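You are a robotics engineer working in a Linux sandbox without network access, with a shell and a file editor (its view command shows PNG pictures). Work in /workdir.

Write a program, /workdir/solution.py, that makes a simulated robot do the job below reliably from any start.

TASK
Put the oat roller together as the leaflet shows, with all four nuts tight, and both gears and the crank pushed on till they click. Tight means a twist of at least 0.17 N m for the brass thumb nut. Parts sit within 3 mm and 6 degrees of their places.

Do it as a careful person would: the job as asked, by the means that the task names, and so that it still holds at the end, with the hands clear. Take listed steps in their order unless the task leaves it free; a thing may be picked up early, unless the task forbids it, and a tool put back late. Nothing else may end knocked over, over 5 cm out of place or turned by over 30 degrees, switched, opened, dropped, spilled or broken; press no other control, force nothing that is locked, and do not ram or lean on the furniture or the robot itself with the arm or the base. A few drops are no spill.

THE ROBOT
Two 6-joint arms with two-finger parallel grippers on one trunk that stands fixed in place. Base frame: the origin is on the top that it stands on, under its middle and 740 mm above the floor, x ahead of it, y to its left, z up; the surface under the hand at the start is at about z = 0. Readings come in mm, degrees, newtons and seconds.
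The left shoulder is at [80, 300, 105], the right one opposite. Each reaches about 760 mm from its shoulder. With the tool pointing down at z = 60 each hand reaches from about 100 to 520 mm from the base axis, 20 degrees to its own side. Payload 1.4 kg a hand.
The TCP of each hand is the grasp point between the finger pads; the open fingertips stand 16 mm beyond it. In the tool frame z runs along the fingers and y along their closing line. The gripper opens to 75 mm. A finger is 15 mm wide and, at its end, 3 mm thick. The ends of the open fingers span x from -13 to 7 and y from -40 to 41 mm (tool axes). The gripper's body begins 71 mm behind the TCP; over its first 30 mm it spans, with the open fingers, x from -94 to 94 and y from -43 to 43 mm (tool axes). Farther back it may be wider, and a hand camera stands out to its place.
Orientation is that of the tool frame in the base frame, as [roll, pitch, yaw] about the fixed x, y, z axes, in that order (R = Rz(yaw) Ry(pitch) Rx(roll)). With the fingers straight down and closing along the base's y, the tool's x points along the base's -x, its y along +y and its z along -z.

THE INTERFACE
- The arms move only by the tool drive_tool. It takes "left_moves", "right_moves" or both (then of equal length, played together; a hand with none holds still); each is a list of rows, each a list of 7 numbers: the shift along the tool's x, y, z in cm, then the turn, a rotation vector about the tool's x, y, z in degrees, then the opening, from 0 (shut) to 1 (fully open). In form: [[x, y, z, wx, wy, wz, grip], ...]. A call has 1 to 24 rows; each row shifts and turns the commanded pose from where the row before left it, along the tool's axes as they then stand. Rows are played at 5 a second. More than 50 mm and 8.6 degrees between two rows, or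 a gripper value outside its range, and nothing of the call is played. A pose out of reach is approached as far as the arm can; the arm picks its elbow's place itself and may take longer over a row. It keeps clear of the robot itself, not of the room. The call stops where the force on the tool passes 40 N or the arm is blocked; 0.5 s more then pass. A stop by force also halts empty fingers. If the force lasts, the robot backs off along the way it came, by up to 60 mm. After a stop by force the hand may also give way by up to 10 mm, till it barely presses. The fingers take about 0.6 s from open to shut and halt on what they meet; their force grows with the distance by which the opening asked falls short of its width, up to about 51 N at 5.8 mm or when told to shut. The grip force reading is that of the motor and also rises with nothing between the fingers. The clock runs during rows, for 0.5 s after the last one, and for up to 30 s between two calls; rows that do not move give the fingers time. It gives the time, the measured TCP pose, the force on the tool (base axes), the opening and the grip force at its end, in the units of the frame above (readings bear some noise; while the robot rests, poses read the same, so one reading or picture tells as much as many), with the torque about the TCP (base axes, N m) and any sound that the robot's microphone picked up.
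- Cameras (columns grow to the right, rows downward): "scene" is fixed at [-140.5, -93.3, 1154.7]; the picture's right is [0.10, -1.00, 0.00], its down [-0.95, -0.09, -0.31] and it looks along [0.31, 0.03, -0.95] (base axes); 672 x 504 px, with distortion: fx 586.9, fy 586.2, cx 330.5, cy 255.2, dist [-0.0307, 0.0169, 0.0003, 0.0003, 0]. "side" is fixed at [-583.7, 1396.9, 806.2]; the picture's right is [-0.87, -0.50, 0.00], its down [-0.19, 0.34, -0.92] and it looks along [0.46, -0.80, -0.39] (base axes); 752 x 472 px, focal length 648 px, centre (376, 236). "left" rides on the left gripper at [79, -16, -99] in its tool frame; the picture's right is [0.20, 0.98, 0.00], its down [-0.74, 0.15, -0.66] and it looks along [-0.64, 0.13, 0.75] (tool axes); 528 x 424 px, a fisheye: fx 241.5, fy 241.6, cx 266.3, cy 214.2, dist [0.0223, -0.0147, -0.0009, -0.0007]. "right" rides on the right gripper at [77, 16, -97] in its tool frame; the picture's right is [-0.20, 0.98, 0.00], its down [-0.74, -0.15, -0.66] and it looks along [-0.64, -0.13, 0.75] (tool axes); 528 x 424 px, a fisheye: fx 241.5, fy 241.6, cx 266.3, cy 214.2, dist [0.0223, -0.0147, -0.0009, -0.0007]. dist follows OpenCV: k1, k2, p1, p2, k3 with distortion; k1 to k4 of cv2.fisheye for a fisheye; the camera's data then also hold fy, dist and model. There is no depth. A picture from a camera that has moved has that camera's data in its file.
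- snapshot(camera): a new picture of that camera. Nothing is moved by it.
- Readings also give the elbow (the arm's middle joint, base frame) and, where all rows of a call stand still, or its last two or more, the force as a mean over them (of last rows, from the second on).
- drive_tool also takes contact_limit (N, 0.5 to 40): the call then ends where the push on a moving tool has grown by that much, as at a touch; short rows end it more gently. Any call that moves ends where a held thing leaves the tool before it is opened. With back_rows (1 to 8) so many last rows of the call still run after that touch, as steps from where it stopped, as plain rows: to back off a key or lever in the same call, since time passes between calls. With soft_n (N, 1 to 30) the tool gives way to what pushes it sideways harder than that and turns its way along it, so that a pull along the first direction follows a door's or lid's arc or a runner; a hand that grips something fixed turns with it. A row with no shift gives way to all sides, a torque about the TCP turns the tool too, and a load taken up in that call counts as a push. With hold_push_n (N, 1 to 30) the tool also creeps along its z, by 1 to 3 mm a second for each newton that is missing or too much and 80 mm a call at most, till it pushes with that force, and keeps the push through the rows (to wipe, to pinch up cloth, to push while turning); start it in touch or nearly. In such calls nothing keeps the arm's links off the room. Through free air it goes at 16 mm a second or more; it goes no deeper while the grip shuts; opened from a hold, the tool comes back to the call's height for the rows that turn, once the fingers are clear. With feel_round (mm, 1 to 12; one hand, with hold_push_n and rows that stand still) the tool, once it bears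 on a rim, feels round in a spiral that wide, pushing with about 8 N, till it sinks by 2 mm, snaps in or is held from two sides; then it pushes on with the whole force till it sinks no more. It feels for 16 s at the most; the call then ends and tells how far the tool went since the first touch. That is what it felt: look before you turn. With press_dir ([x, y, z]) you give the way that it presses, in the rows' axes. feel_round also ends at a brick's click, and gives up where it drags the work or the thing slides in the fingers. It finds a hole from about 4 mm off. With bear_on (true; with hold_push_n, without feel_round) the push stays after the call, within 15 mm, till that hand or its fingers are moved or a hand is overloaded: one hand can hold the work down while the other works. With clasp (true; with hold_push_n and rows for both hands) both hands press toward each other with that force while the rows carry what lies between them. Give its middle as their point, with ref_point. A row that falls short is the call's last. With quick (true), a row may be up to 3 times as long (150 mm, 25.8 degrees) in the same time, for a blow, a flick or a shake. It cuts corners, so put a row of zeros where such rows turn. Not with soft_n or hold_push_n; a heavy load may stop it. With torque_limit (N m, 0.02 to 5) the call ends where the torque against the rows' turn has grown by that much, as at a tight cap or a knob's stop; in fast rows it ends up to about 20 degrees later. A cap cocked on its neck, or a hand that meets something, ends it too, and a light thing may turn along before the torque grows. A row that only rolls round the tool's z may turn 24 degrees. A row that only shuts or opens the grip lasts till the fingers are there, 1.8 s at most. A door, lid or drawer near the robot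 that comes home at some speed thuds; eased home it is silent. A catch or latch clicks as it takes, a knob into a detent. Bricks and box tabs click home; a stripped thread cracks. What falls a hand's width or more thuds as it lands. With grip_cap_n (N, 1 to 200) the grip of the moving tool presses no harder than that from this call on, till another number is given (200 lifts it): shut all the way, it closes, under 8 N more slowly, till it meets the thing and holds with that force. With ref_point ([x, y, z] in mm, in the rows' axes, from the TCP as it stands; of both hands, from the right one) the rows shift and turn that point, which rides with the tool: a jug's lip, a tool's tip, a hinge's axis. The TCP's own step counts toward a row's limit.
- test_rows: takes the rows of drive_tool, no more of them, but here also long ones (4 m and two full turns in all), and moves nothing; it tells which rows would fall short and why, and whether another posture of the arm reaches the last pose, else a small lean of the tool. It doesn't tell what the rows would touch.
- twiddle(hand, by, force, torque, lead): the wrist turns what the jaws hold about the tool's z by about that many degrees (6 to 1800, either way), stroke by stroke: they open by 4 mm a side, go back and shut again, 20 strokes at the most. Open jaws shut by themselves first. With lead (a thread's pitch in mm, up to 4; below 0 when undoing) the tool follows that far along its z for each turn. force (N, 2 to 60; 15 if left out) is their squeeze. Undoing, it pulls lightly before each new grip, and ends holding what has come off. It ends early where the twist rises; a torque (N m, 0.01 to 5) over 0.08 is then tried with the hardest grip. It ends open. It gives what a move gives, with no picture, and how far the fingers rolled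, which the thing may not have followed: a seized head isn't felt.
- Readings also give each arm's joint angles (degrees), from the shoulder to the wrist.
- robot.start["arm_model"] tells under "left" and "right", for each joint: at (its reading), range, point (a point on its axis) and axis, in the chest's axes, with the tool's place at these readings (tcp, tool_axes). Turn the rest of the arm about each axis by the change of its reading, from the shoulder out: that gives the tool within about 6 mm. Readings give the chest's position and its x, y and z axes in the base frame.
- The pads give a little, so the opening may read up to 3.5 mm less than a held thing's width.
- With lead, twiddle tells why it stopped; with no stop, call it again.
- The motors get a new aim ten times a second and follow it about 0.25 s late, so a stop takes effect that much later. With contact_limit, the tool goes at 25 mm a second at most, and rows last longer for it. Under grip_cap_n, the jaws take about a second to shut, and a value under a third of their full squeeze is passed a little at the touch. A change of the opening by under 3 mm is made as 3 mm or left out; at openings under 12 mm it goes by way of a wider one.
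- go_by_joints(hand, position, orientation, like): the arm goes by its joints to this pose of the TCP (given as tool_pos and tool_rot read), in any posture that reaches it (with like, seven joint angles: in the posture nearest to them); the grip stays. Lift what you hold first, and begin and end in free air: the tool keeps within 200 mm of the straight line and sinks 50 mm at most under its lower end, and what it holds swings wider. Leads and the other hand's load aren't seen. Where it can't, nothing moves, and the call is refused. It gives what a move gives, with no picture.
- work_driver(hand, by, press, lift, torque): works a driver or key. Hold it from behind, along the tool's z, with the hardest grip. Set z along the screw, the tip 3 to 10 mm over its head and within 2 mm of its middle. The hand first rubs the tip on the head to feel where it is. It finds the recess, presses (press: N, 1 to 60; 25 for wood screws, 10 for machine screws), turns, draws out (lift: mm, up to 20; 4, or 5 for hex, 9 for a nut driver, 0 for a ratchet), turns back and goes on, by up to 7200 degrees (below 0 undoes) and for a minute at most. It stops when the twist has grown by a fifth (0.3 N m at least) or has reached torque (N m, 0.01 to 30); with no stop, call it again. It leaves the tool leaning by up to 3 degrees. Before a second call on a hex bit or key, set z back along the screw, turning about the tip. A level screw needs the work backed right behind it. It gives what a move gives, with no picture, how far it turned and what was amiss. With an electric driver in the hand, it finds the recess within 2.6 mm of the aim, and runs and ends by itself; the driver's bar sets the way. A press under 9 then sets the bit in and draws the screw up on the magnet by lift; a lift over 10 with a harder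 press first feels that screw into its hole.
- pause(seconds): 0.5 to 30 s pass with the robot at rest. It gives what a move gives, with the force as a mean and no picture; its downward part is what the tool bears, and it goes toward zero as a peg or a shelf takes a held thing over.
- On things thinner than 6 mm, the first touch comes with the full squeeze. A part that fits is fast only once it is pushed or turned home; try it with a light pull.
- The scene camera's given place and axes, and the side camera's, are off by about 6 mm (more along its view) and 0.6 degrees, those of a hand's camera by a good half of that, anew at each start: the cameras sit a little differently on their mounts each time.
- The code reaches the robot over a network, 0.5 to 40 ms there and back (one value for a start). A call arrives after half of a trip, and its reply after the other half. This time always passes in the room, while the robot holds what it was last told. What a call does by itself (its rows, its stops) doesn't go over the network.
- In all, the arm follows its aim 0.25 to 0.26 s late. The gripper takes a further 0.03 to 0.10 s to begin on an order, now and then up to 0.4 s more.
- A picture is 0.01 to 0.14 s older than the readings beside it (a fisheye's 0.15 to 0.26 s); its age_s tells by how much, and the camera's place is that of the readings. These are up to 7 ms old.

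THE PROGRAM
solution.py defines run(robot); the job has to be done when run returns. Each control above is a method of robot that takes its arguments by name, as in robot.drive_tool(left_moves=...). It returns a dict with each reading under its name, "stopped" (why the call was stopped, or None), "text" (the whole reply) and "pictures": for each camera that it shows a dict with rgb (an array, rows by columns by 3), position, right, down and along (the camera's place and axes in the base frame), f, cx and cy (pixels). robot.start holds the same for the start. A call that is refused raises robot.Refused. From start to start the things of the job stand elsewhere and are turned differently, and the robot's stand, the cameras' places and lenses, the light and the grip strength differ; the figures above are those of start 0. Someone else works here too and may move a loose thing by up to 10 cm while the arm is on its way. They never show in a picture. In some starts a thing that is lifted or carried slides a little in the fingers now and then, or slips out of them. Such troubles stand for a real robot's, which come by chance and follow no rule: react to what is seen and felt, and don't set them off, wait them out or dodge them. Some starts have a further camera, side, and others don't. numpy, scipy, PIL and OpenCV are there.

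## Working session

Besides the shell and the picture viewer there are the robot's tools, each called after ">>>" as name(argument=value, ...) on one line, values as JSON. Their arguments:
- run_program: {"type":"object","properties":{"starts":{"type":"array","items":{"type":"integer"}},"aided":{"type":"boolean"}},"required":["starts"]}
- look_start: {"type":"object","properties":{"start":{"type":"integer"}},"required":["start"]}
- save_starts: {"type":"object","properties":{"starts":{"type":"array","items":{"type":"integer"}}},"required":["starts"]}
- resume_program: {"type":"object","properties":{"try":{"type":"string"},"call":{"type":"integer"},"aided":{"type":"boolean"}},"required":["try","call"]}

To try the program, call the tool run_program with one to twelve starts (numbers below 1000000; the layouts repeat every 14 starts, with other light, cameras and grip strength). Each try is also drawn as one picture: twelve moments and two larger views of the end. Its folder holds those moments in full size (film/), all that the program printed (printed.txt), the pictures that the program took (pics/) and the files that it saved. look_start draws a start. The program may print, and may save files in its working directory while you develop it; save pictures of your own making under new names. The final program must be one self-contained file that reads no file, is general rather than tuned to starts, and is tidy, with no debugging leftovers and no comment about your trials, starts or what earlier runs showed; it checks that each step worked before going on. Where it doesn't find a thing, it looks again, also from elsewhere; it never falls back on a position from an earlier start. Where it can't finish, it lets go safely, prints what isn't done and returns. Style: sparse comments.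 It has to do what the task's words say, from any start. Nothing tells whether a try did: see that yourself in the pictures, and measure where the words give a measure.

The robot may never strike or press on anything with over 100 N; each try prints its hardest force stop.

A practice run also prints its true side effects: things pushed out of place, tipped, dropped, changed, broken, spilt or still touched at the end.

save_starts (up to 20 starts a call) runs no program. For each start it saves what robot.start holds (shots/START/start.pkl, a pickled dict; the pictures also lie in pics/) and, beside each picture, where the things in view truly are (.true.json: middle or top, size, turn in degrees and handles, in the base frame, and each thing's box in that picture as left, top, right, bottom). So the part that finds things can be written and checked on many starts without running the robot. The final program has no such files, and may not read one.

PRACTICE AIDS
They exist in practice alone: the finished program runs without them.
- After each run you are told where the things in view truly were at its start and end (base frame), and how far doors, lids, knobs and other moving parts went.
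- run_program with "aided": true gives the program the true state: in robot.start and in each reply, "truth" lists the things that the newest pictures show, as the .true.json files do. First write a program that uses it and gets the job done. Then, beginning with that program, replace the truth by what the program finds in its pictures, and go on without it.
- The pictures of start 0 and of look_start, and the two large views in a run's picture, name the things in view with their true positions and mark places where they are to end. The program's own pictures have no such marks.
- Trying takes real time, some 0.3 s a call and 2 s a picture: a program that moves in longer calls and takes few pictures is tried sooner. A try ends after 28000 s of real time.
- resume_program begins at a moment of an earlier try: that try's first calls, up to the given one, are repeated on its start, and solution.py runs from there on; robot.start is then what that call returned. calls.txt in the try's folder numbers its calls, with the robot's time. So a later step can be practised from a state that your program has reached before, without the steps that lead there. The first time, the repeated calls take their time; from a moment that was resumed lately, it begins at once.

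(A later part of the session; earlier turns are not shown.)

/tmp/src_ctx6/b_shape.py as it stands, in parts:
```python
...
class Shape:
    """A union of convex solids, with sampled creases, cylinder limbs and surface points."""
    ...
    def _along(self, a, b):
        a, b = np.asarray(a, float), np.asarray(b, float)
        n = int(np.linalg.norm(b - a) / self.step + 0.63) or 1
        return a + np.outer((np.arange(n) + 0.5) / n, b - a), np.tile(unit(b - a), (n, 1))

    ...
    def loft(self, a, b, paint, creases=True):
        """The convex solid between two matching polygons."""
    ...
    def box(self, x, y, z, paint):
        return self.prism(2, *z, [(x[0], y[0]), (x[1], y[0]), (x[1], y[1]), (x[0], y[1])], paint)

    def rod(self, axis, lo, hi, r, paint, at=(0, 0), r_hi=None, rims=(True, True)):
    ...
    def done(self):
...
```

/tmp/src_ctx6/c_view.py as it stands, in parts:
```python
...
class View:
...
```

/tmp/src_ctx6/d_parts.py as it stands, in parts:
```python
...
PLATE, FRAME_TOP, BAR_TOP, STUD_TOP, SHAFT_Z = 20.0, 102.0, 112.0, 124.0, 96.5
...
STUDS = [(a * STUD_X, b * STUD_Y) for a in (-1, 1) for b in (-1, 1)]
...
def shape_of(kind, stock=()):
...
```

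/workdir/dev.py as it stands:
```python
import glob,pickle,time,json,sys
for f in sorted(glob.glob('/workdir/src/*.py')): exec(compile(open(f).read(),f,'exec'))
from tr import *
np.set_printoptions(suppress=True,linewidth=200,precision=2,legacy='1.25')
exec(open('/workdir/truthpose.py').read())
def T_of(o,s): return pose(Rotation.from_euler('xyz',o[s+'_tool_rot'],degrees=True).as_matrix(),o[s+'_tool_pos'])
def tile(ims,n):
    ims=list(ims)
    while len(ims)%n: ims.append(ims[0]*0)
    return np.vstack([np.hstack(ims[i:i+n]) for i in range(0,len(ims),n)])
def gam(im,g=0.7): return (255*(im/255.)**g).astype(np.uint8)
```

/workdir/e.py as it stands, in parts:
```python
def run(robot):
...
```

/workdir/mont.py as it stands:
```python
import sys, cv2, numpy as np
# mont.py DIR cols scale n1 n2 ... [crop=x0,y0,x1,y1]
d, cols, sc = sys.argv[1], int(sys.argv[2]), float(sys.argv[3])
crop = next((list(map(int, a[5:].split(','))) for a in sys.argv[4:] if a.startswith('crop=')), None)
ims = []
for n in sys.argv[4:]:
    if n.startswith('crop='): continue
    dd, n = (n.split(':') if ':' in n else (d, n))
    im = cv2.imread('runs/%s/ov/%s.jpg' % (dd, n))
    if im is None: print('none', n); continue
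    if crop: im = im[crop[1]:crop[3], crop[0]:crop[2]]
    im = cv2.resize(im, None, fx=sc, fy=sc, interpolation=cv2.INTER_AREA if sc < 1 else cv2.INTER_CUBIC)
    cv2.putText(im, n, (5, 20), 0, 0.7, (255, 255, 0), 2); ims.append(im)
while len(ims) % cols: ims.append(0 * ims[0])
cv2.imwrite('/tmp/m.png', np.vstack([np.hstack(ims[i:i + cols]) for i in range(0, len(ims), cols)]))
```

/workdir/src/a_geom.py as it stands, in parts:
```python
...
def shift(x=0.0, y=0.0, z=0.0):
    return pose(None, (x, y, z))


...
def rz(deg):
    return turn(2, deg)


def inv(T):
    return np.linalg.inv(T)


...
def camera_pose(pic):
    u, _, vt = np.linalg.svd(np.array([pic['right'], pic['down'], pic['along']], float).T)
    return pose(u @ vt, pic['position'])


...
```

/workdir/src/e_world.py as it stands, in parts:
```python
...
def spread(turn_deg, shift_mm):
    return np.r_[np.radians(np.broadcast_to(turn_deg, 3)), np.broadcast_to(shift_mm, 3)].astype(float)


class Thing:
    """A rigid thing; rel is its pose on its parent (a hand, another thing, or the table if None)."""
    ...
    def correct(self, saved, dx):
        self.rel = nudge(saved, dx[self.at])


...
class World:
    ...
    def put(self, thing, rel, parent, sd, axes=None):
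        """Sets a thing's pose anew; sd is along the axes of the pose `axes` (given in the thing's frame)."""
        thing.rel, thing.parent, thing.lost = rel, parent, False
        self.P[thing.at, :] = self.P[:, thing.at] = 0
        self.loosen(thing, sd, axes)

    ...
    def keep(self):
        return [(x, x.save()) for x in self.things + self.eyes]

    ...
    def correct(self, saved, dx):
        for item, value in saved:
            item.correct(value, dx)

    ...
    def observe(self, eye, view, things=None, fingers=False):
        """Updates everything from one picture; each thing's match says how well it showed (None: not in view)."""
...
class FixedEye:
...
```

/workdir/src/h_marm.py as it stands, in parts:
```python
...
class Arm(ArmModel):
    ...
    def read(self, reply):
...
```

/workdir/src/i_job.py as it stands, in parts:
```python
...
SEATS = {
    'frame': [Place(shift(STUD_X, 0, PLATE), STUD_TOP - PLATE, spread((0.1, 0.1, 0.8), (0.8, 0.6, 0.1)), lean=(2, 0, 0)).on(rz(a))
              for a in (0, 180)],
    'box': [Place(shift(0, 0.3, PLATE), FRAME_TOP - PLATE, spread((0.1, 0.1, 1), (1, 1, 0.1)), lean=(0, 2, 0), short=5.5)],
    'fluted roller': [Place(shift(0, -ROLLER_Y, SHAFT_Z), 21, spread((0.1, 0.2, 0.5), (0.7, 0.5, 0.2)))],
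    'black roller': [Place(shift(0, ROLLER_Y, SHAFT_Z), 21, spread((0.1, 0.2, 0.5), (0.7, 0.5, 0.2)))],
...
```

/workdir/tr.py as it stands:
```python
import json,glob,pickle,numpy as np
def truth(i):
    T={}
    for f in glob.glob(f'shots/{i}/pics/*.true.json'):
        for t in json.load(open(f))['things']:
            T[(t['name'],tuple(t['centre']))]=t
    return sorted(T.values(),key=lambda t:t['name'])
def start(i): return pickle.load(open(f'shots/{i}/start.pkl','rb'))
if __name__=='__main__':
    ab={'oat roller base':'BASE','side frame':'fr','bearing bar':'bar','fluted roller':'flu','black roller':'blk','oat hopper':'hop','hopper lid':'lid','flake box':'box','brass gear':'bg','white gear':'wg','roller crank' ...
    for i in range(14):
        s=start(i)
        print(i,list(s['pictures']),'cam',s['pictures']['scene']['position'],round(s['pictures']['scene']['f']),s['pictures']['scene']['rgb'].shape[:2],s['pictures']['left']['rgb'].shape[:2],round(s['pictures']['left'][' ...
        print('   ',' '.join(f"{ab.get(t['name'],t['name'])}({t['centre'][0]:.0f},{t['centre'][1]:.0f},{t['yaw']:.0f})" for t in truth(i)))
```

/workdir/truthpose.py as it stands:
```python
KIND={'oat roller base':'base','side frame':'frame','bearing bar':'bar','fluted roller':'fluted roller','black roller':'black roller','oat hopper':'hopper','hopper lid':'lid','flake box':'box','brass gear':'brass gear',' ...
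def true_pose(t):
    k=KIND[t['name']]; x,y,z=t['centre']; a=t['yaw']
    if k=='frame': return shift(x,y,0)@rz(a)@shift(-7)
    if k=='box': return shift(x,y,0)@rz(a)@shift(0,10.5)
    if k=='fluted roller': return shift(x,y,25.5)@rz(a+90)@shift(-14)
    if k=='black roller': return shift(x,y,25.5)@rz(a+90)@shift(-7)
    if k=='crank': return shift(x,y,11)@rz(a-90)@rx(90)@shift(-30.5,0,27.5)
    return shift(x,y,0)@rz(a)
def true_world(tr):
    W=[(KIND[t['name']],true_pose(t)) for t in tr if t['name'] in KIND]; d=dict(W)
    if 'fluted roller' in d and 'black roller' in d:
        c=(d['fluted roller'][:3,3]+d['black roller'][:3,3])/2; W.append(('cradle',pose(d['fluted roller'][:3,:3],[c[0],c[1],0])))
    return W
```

View /tmp/m.png

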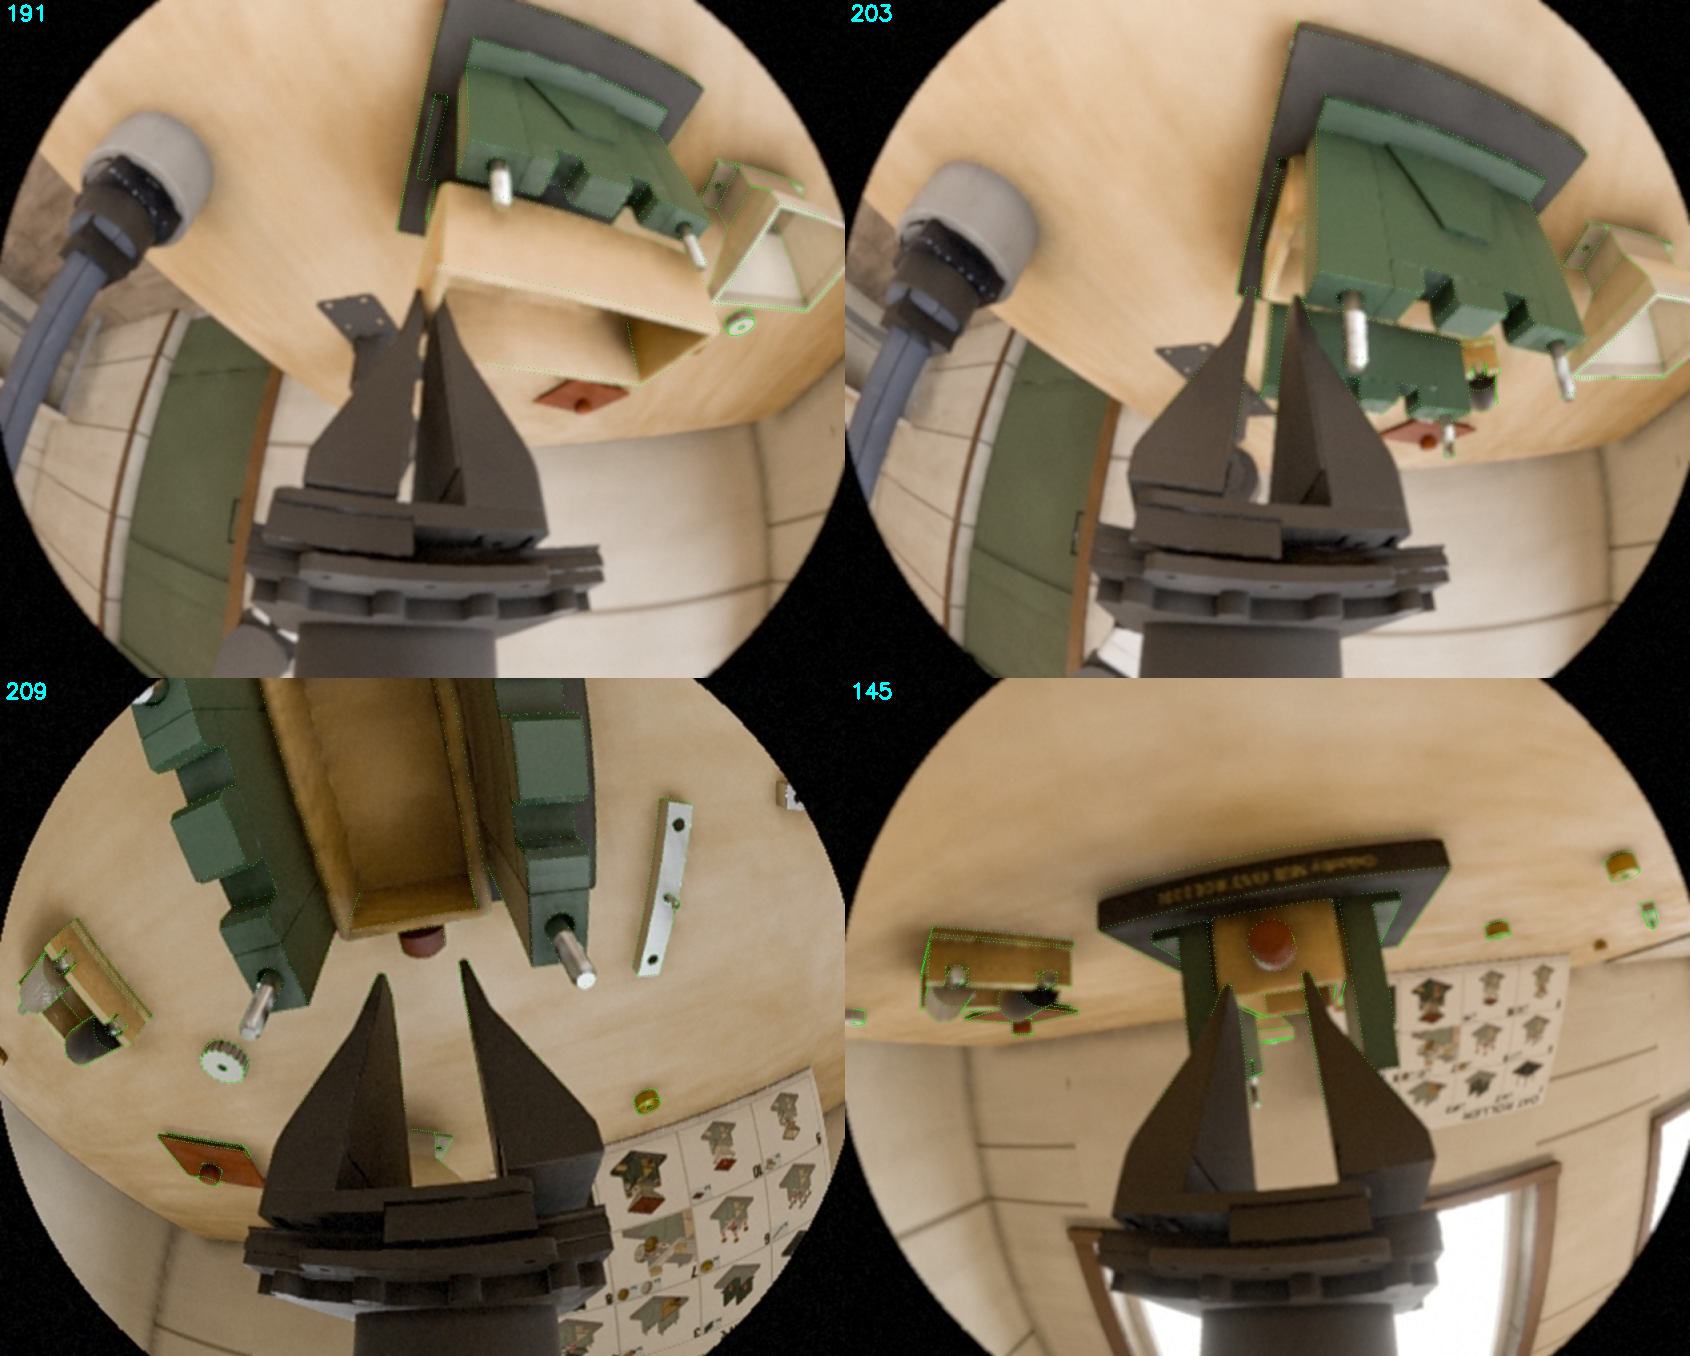

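```bash
cd /workdir && python3 mont.py x 1 3.2 022_start47:145 crop=290,180,790,380; cp /tmp/m.png /tmp/m1.png; ls runs/022_start47/pics | head -5; cat runs/022_start47/pics/$(ls runs/022_start47/pics | grep json | sed -n 20p) | head -c 900; head -3 runs/022_start47/calls.txt | cut -c1-300; cat > /tmp/rss.py <<'E'
import sys, resource, subprocess
subprocess.run(sys.argv[1:]); print('peak MB', resource.getrusage(resource.RUSAGE_CHILDREN).ru_maxrss / 1024)
E
cat mall.sh; sed -n 1,200p mock.py
```

```text
000_left.json
000_left.png
000_right.json
000_right.png
000_scene.json
{"position": [207.2, -78.0, 232.1], "right": [0.094, 0.9884, 0.1196], "down": [0.3143, -0.1434, 0.9384], "along": [0.9446, -0.0506, -0.3242], "f": 241.5, "cx": 266.3, "cy": 214.2, "fy": 241.6, "dist": [0.0223, -0.0147, -0.0009, -0.0007], "model": "fisheye", "age_s": 0.19}1 4.1 s drive_tool
2 7.8 s drive_tool
3 7.8 s snapshot
export OMP_NUM_THREADS=1 OPENBLAS_NUM_THREADS=1
S=$1; shift
echo $@ | tr ' ' '\n' | xargs -P2 -I{} sh -c "timeout 900 python3 mock.py {} $S > /tmp/mock/{}.txt 2>&1"
for i in $@; do echo "$i: hauls $(grep -c 'PICK base' /tmp/mock/$i.txt) relays $(grep -c RELAY /tmp/mock/$i.txt) draws $(grep -c DRAW /tmp/mock/$i.txt) troubles $(grep -c TROUBLE /tmp/mock/$i.txt) $(tail -1 /tmp/mock/$i.txt | cut -c1-150)"; done
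# kinematic stand-in for the robot: no pictures, perfect tracking; for debugging the planner
exec(open('dev.py').read())
import os
exec(open('plot.py').read())
LAY=pickle.load(open('layouts.pkl','rb'))
class Mock:
    class Refused(Exception): pass
    def __init__(s,st):
        s.start=st; s.T={k:T_of(st,k) for k in('left','right')}; s.g={k:75. for k in s.T}; s.job=None; s.rows=0; s.width=0
    def reply(s):
        r={'text':'heard: snap','stopped':None,'pictures':{}}
        for k,T in s.T.items():
            r.update({k+'_tool_pos':T[:3,3].copy(),k+'_tool_rot':Rotation.from_matrix(T[:3,:3]).as_euler('xyz',degrees=True),k+'_opening':s.g[k],k+'_finger_force':0,k+'_force':[0,0,0],k+'_wrist_torque':[0,0,0.4]})
        return r
    def drive_tool(s,**kw):
        for k in s.T:
            for r in kw.get(k+'_moves',[]):
                m=3 if kw.get('quick') else 1; assert np.linalg.norm(r[:3])<=5*m and np.linalg.norm(r[3:6])<=8.6*m
                s.T[k]=nudge(s.T[k],np.r_[np.radians(r[3:6]),np.array(r[:3])*10]); s.g[k]=r[6]*75; s.rows+=1
                if r[6]==0: s.g[k]=s.width
        return s.reply()
def fake_look(self,view=None):
    Counter.pics+=1; self.view=None
    for t in self.world.things:
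        t.match=0.9
        if t.kind in('bar','box') and t.seat and t.parent is not self: t.rel=t.seat.goal
Arm.look=fake_look; Arm.picture=lambda s:None; Arm.note=lambda *a:None
View=lambda p:None
STIFFNESS=STIFFNESS*1e4
_grasp=Hands.grasp
def grasp(self,thing,way):
    self.robot.robot.width=way.grip.width; return _grasp(self,thing,way)
Hands.grasp=grasp
_screw=Job.screw
def screw(self,*a):
    self.robot.robot.width=23; return _screw(self,*a)
Job.screw=screw
def review(self):
    Counter.pics+=1
    for t in self.world.things: t.lost=False
Scout.review=review
QUIET=('settle','closed','in hand','bite','down','slide','push','on','tighten','  more','MISFIT','stroke','lift','hauled','after','over','pressed','drawn')
def log(*a):
    if a[0] not in QUIET: print('%d %.1f'%(Counter.n,time.time()-T0),*a,flush=True)
def show_truth(*a): pass
def mock_job(i,seed=0):
    robot=Counter(Mock(start(i))); job=Job(robot); rng=np.random.default_rng(seed); L=list(LAY[i])
    if sum(k=='nut' for k,T in L)<4: L.append(('nut',shift(150,230)))
    for k,T in L:
        t=[t for t in job.world.of(k) if t.lost][0]; job.world.put_on_table(t,T,2,2)
    if seed:
        for a in job.arms: a.error[a.ZERO]=rng.normal(size=6)*[1,1,1,3,3,3]; a.error[a.STAND]=rng.normal(size=6)*spread((0.8,0.8,0.01),(8,8,4))
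    def survey():
        for arm in job.arms: arm.follow([np.r_[arm.q[0], PARKED[:4], arm.q[5]], np.r_[-45, PARKED]], 42)
        corners = [apply(t.pose, t.shape.hull) for t in job.world.things] + [FOOT_PLATES, [(-48, 0, 0)]]
        job.table = ConvexHull(np.vstack(corners)[:, :2]).equations
    job.survey=survey
    return job
if __name__=='__main__':
    i=int(sys.argv[1]); job=mock_job(i,int(sys.argv[2]) if len(sys.argv)>2 else 0); B=job.base.pose
    _bb=job.bring_base
    def bb():
        _bb(); cv2.imwrite('/tmp/mock/%d.png'%i,draw_layout([(t.kind,t.pose) for t in job.world.things],str(i),[B]))
    job.bring_base=bb
    try: job.assemble(); print('DONE',end=' ')
    except Trouble as e: print('FAILED',e,end=' ')
    print('pics',Counter.pics,'rows',job.robot.robot.rows,'calls',Counter.n,'cpu',round(time.time()-T0))
```

View /tmp/m1.png

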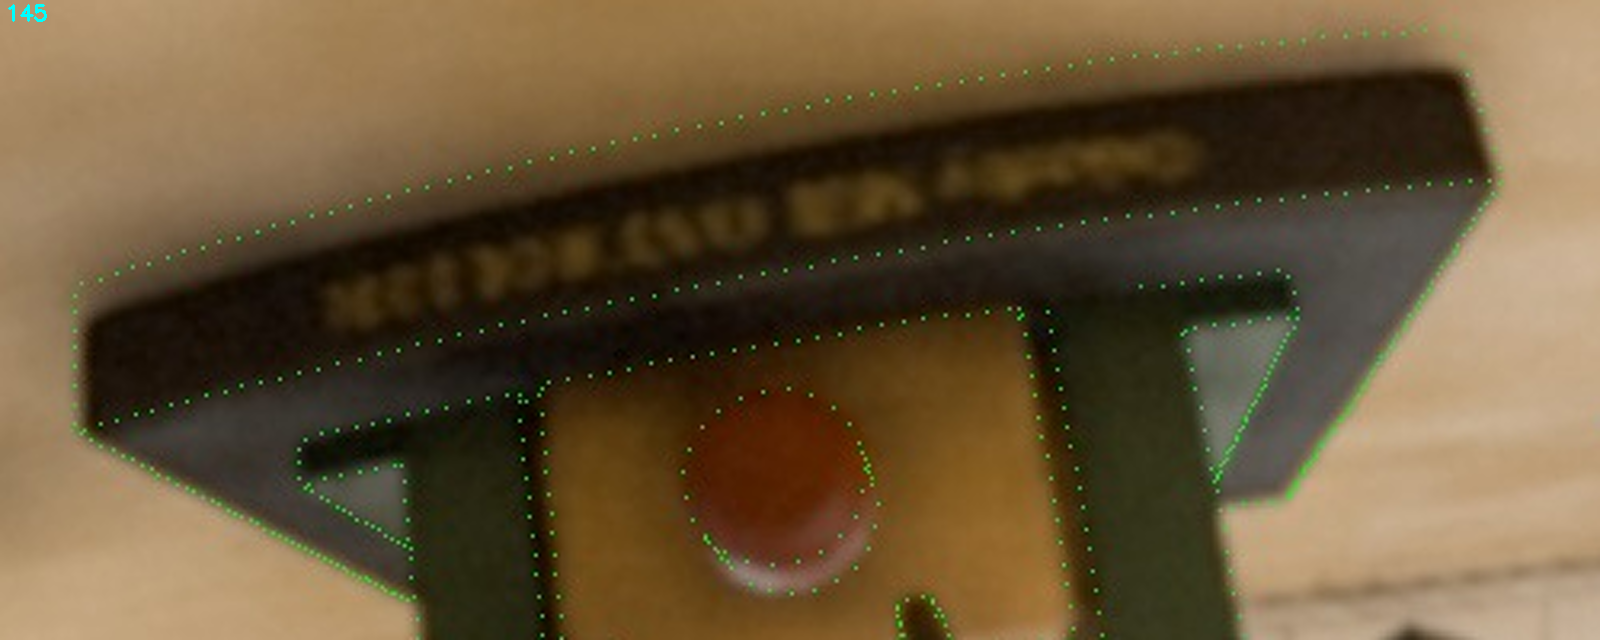

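```bash
cd /workdir && cat dev.py | head -40; cat src/b_shape.py | sed -n 1,137p; ls runs/022_start47/pics | grep -E "right.png|left.png" | sed -n 1,60p | tr '\n' ' '
```

```text
import glob,pickle,time,json,sys
for f in sorted(glob.glob('/workdir/src/*.py')): exec(compile(open(f).read(),f,'exec'))
from tr import *
np.set_printoptions(suppress=True,linewidth=200,precision=2,legacy='1.25')
exec(open('/workdir/truthpose.py').read())
def T_of(o,s): return pose(Rotation.from_euler('xyz',o[s+'_tool_rot'],degrees=True).as_matrix(),o[s+'_tool_pos'])
def tile(ims,n):
    ims=list(ims)
    while len(ims)%n: ims.append(ims[0]*0)
    return np.vstack([np.hstack(ims[i:i+n]) for i in range(0,len(ims),n)])
def gam(im,g=0.7): return (255*(im/255.)**g).astype(np.uint8)


# ---------------------------------------------------------------- shapes

PAINTS = ('table', 'dark', 'green', 'red', 'brass', 'white', 'steel', 'wood')


class Shape:
    """A union of convex solids, with sampled creases, cylinder limbs and surface points."""

    def __init__(self, step=2.5):
        self.step = step
        self.solids, self.corners, self.paint = [], [], []
        self.lines, self.marks, self.rods = [], [], []

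    def _along(self, a, b):
        a, b = np.asarray(a, float), np.asarray(b, float)
        n = int(np.linalg.norm(b - a) / self.step + 0.63) or 1
        return a + np.outer((np.arange(n) + 0.5) / n, b - a), np.tile(unit(b - a), (n, 1))

    def _circle(self, centre, axis, r, n=None):
        n = n or max(12, int(2 * np.pi * r / self.step))
        u, v = np.eye(3)[(axis + 1) % 3], np.eye(3)[(axis + 2) % 3]
        t = 2 * np.pi * (np.arange(n)[:, None] + 0.5) / n
        return centre + r * (np.cos(t) * u + np.sin(t) * v), np.cos(t) * v - np.sin(t) * u

    def loft(self, a, b, paint, creases=True):
        """The convex solid between two matching polygons."""
        a, b = np.asarray(a, float), np.asarray(b, float)
        a2, b2 = np.roll(a, -1, 0), np.roll(b, -1, 0)
        normals = unit(np.vstack([np.cross(a, a2).sum(0), np.cross(b, b2).sum(0), np.cross(b2 - a, b - a2)]))
        corners = np.vstack([a, b])
        normals *= np.sign(np.sum(normals * (np.vstack([a[0], b[0], a]) - corners.mean(0)), 1))[:, None]
        self.solids.append(np.c_[normals, -(corners @ normals.T).max(0)])
        self.corners.append(corners)
        self.paint.append(paint)
        if creases:
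            for ends in ((a, a2), (b, b2), (a, b)):
                self.lines += [self._along(p, q) for p, q in zip(*ends)]
        return self

    def prism(self, axis, lo, hi, outline, paint):
        return self.loft(*[[np.roll([h, *p], axis) for p in outline] for h in (lo, hi)], paint)

    def box(self, x, y, z, paint):
        return self.prism(2, *z, [(x[0], y[0]), (x[1], y[0]), (x[1], y[1]), (x[0], y[1])], paint)

    def rod(self, axis, lo, hi, r, paint, at=(0, 0), r_hi=None, rims=(True, True)):
        ends, radii = [np.roll([h, *at], axis).astype(float) for h in (lo, hi)], (r, r_hi or r)
        self.loft(*[self._circle(e, axis, s, 12 if r < 8 else 20)[0] for e, s in zip(ends, radii)], paint, False)
        self.lines += [self._circle(e, axis, s) for e, s, rim in zip(ends, radii, rims) if rim]
        if r_hi is None:
            centres, axes = self._along(*ends)
            self.rods.append(np.c_[centres, axes, np.full(len(centres), r)])
        return self

    def hole(self, axis, level, r, at=(0, 0)):
        self.marks.append(self._circle(np.roll([level, *at], axis), axis, r))
        return self

    def depth(self, P):
        """Signed distance (a lower bound) of points from each solid."""
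        return np.maximum.reduceat(P @ self.planes[:, :3].T + self.planes[:, 3], self.first, -1)

    def done(self):
        self.planes = np.vstack(self.solids)
        self.first = np.cumsum([0] + [len(s) for s in self.solids[:-1]])
        self.hull = np.vstack(self.corners)
        self.middle = (self.hull.min(0) + self.hull.max(0)) / 2
        self.radius = np.linalg.norm(self.hull - self.middle, axis=1).max()
        P, D = (np.vstack(x) for x in zip(*self.lines))
        u = unit(np.cross(D, [0.31, 0.53, 0.79]))
        t = np.arange(16)[:, None, None] * np.pi / 8
        inside = self.depth(P + 0.7 * (np.cos(t) * u + np.sin(t) * np.cross(D, u))).min(-1) < 1e-6
        count = inside.sum(0)
        crease = (count < 7) | ((count > 9) & (count < 15))
        P, D = (np.vstack(x) for x in zip((P[crease], D[crease]), *self.marks))
        rods = np.vstack(self.rods) if self.rods else np.zeros((0, 7))
        self.point = np.vstack([P, rods[:, :3], rods[:, :3]])
        self.along = np.vstack([D, rods[:, 3:6], rods[:, 3:6]])
        self.limb = np.r_[np.zeros(len(P)), rods[:, 6], -rods[:, 6]]
        return self

    @cached_property
    def skin(self):
        """Points on the outer surface, and the paint at each."""
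        points, paints, pitch = [], [], max(2.0, self.step / 3)
        for corners, paint in zip(self.corners, self.paint):
            a, b = np.split(corners, 2)
            a2, b2 = np.roll(a, -1, 0), np.roll(b, -1, 0)
            quads = list(zip(a, a2, b, b2))
            quads += [(p, q, cap.mean(0), cap.mean(0)) for cap, cap2 in ((a, a2), (b, b2)) for p, q in zip(cap, cap2)]
            for p, q, r, s in quads:
                u = np.linspace(0, 1, int(max(np.linalg.norm(q - p), np.linalg.norm(s - r)) / pitch) + 2)[:, None]
                v = np.linspace(0, 1, int(np.linalg.norm(r - p) / pitch) + 2)[:, None, None]
                points.append(((1 - v) * (p + u * (q - p)) + v * (r + u * (s - r))).reshape(-1, 3))
                paints.append(np.full(len(points[-1]), PAINTS.index(paint)))
        P, paints = np.vstack(points), np.concatenate(paints)
        keep = np.unique(np.round(P / (1.5 * pitch)).astype(int), axis=0, return_index=True)[1]
        keep = keep[self.depth(P[keep]).min(1) > -0.3]
        return P[keep], paints[keep]

    @cached_property
    def balls(self):
        """Spheres (x, y, z, radius) that cover the surface."""
        P = self.skin[0]
        cell = np.unique(np.round(P / 24).astype(int), axis=0, return_inverse=True)[1].ravel()
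        groups = [P[cell == k] for k in range(cell.max() + 1)]
        centres = [(g.min(0) + g.max(0)) / 2 for g in groups]
        return np.array([[*c, np.linalg.norm(g - c, axis=1).max()] for c, g in zip(centres, groups)])

    def edges(self, eye):
        """Edge points as seen from eye (in the shape's frame)."""
        v = eye - self.point
        v -= self.along * np.sum(v * self.along, 1)[:, None]
        s = np.abs(self.limb) / np.maximum(np.linalg.norm(v, axis=1), 2 * np.abs(self.limb) + 1e-6)
        v = unit(v)
        return (self.point + (np.abs(self.limb) * s)[:, None] * v
                + (self.limb * np.sqrt(1 - s * s))[:, None] * np.cross(self.along, v))

    def cast(self, eye, P, swell=0.0):
        """Fraction of the way from eye to each point at which each solid is entered (inf: missed)."""
        a = self.planes[:, :3] @ eye + self.planes[:, 3] - swell
        b = (P - eye) @ self.planes[:, :3].T
        t = -a / np.where(np.abs(b) < 1e-9, 1e-9, b)
        enter = np.maximum.reduceat(np.where(b <= -1e-9, t, 0.0), self.first, 1)
        leave = np.minimum.reduceat(np.where(b > -1e-9, t, np.inf), self.first, 1)
        return np.where(enter < leave, enter, np.inf)

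    def hides(self, eye, P, swell=-0.25):
        d = unit(P - eye)
        c = self.middle - eye
        near = np.flatnonzero(np.linalg.norm(c - d * np.maximum(d @ c, 0)[:, None], axis=1) < self.radius + abs(swell))
        out = np.zeros(len(P), bool)
        if len(near):
            out[near] = self.cast(eye, P[near], swell).min(1) < 1
        return out
000_left.png 000_right.png 007_left.png 009_left.png 012_left.png 017_right.png 019_right.png 022_right.png 028_right.png 030_right.png 035_right.png 038_right.png 040_right.png 054_right.png 062_right.png 072_right.png 078_left.png 080_left.png 086_left.png 089_left.png 095_left.png 100_right.png 102_right.png 110_right.png 112_right.png 115_right.png 125_right.png 131_left.png 133_left.png 137_left.png 144_left.png 148_right.png 150_right.png 155_right.png 158_right.png 160_right.png 162_right.png 173_right.png 177_right.png 179_right.png 183_right.png 186_right.png 187_right.png 188_right.png 197_left.png 201_left.png 203_left.png 207_left.png 209_left.png 211_left.png 213_left.png 215_left.png 226_left.png 232_right.png 234_right.png 239_right.png 241_right.png 242_right.png 243_right.png 252_left.png 
```

```bash
cd /workdir && cat > fit1.py <<'E'
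exec(open('dev.py').read())
from PIL import Image
def load(p):
    d=json.load(open(p[:-3]+'json')); d['rgb']=np.array(Image.open(p))[...,:3]; return d
def slab(x,y,z,level):
    s=Shape(2.5); s.loft(*[[(x[0],y[0],h),(x[1],y[0],h),(x[1],y[1],h),(x[0],y[1],h)] for h in z],'dark',False)
    c=[(x[0],y[0],level),(x[1],y[0],level),(x[1],y[1],level),(x[0],y[1],level)]
    return s,c
def run(folder,B,lo,hi):
    w=World(); w.things=[]; w.P=np.zeros((0,0)); names=[]
    def add(name,shape,T,sd):
        t=Thing(w,'bar'); t.shape=shape; w.things.append(t); w.put(t,B@T,None,sd); names.append((name,t,B@T))
    for name,z,level in (('top',(12,20),20),('bot',(4,12),4)):
        for k,(x,y) in enumerate((((-85,85),(-72,-60)),((73,85),(-72,72)),((-85,85),(60,72)),((-85,-73),(-72,72)))):
            s,c=slab(x,y,z,level); s.lines=[s._along(c[k],c[(k+1)%4])]; s.lines=[(p[3:-3],d[3:-3]) for p,d in s.lines]
            add(name+str(k),s.done(),np.eye(4),spread(0.01,(0.7*(k%2)+.01,0.7*(1-k%2)+.01,1)))
    s=Shape(2.5)
    for at in STUDS: s.rod(2,PLATE,STUD_TOP,2.9,'steel',at)
    add('studs',s.done(),np.eye(4),spread(0.01,(.01,.01,1)))
    for k,seat in enumerate(SEATS['frame']): add('frame',shape_of('frame'),seat.goal,spread((0.01,0.01,1),(1,1,0.01)))
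    core=Shape(2.5).box((-83,83),(-70,70),(5,19),'dark').done(); ghost=[(core,B)]
    _b=w.blockers
    w.blockers=lambda eye,skip:_b(eye,skip)+[(core,inv(eye.camera)@B,0)]
    eye=None; used=0
    for p in sorted(glob.glob(folder+'/pics/*.png')):
        n=int(p.split('/')[-1][:3])
        if 'scene' in p or 'side' in p or not lo<=n<=hi: continue
        pic=load(p); C=camera_pose(pic)
        if np.linalg.norm(C[:3,3]-B[:3,3]-[0,0,50])>330: continue
        if eye is None: eye=FixedEye(w,pic)
        eye.camera=C; eye.settled=False; w.P[eye.at,:]=w.P[:,eye.at]=0; w.P[eye.at,eye.at]=np.diag(spread(3.5,12)**2)
        view=View(pic); saved,P=w.keep(),w.P.copy()
        tr=w.observe(eye,view); q=[t.quality for t in tr if t.thing.shape is shape_of('frame')]
        if len(q)<2 or min(q)<0.55: w.correct(saved,np.zeros(len(P))); w.P=P
        else: used+=1
    print(folder,used)
    for name,t,T in names: print('  ',name,np.round((inv(T)@t.pose)[:3,3],1),np.round(np.sqrt(np.diag(w.P)[t.at][3:]),1),end=';' if name[-1] in '02' else '\n')
run('runs/022_start47',shift(322,-45)@rz(-84),100,300)
run('runs/022_start53',shift(397,-185)@rz(-107),220,420)
run('runs/022_start46',shift(235,-102)@rz(82),165,360)
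E
export OMP_NUM_THREADS=1 OPENBLAS_NUM_THREADS=1; time python3 fit1.py
```

```text
runs/022_start47 11
   top0 [ 0.   0.1 -0.8] [0.  0.1 0.2];   top1 [-0.5  0.  -1.5] [0.4 0.  0.5]
   top2 [-0.  -0.8 -0.6] [0.  0.3 0.5];   top3 [ 0.2 -0.  -2. ] [0.2 0.  0.5]
   bot0 [-0.   0.3 -0.1] [0.  0.4 0.5];   bot1 [0. 0. 0.] [0.7 0.  1. ]
   bot2 [0. 0. 0.] [0.  0.7 1. ];   bot3 [0. 0. 0.] [0.7 0.  1. ]
   studs [0. 0. 0.] [0.  0.  0.1]
   frame [ 1.2 -0.5  0. ] [0.1 0.1 0. ]
   frame [ 0.8 -0.1  0. ] [0.1 0.1 0. ]
runs/022_start53 3
   top0 [-0.   0.9 -2.8] [0.  0.3 0.3];   top1 [ 0.7  0.  -0.4] [0.3 0.  0.9]
   top2 [-0.   1.3  0.6] [0.  0.3 0.9];   top3 [ 0. -0.  0.] [0.7 0.  1. ]
   bot0 [0.  1.1 1.9] [0.  0.6 0.7];   bot1 [ 1.4  0.  -0.7] [0.3 0.  0.9]
   bot2 [ 0. -0.  0.] [0.  0.7 1. ];   bot3 [ 0. -0.  0.] [0.7 0.  1. ]
   studs [-0.  -0.  -1.8] [0.  0.  0.2]
   frame [3.1 1.9 0. ] [0.2 0.2 0. ]
   frame [-0.  -0.1 -0. ] [0.4 0.2 0. ]
runs/022_start46 4
   top0 [-0.  -2.2 -2. ] [0.  0.3 0.4];   top1 [-0.4  0.  -1.2] [0.4 0.  0.6]
   top2 [ 0.  0. -0.] [0.  0.5 0.8];   top3 [ 0.7  0.  -0.6] [0.4 0.  0.9]
   bot0 [ 0. -0.  0.] [0.  0.7 1. ];   bot1 [ 0. -0.  0.] [0.7 0.  1. ]
   bot2 [-0.  -0.2  0.2] [0.  0.5 0.8];   bot3 [ 0. -0.  0.] [0.7 0.  1. ]
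   studs [-0.   0.  -0.6] [0.  0.  0.1]
   frame [ 0.9  0.9 -0. ] [0.1 0.2 0. ]
   frame [ 1.1 -0.4  0. ] [0.1 0.1 0. ]
real	0m31.742s
user	0m22.295s
sys	0m0.386s
```

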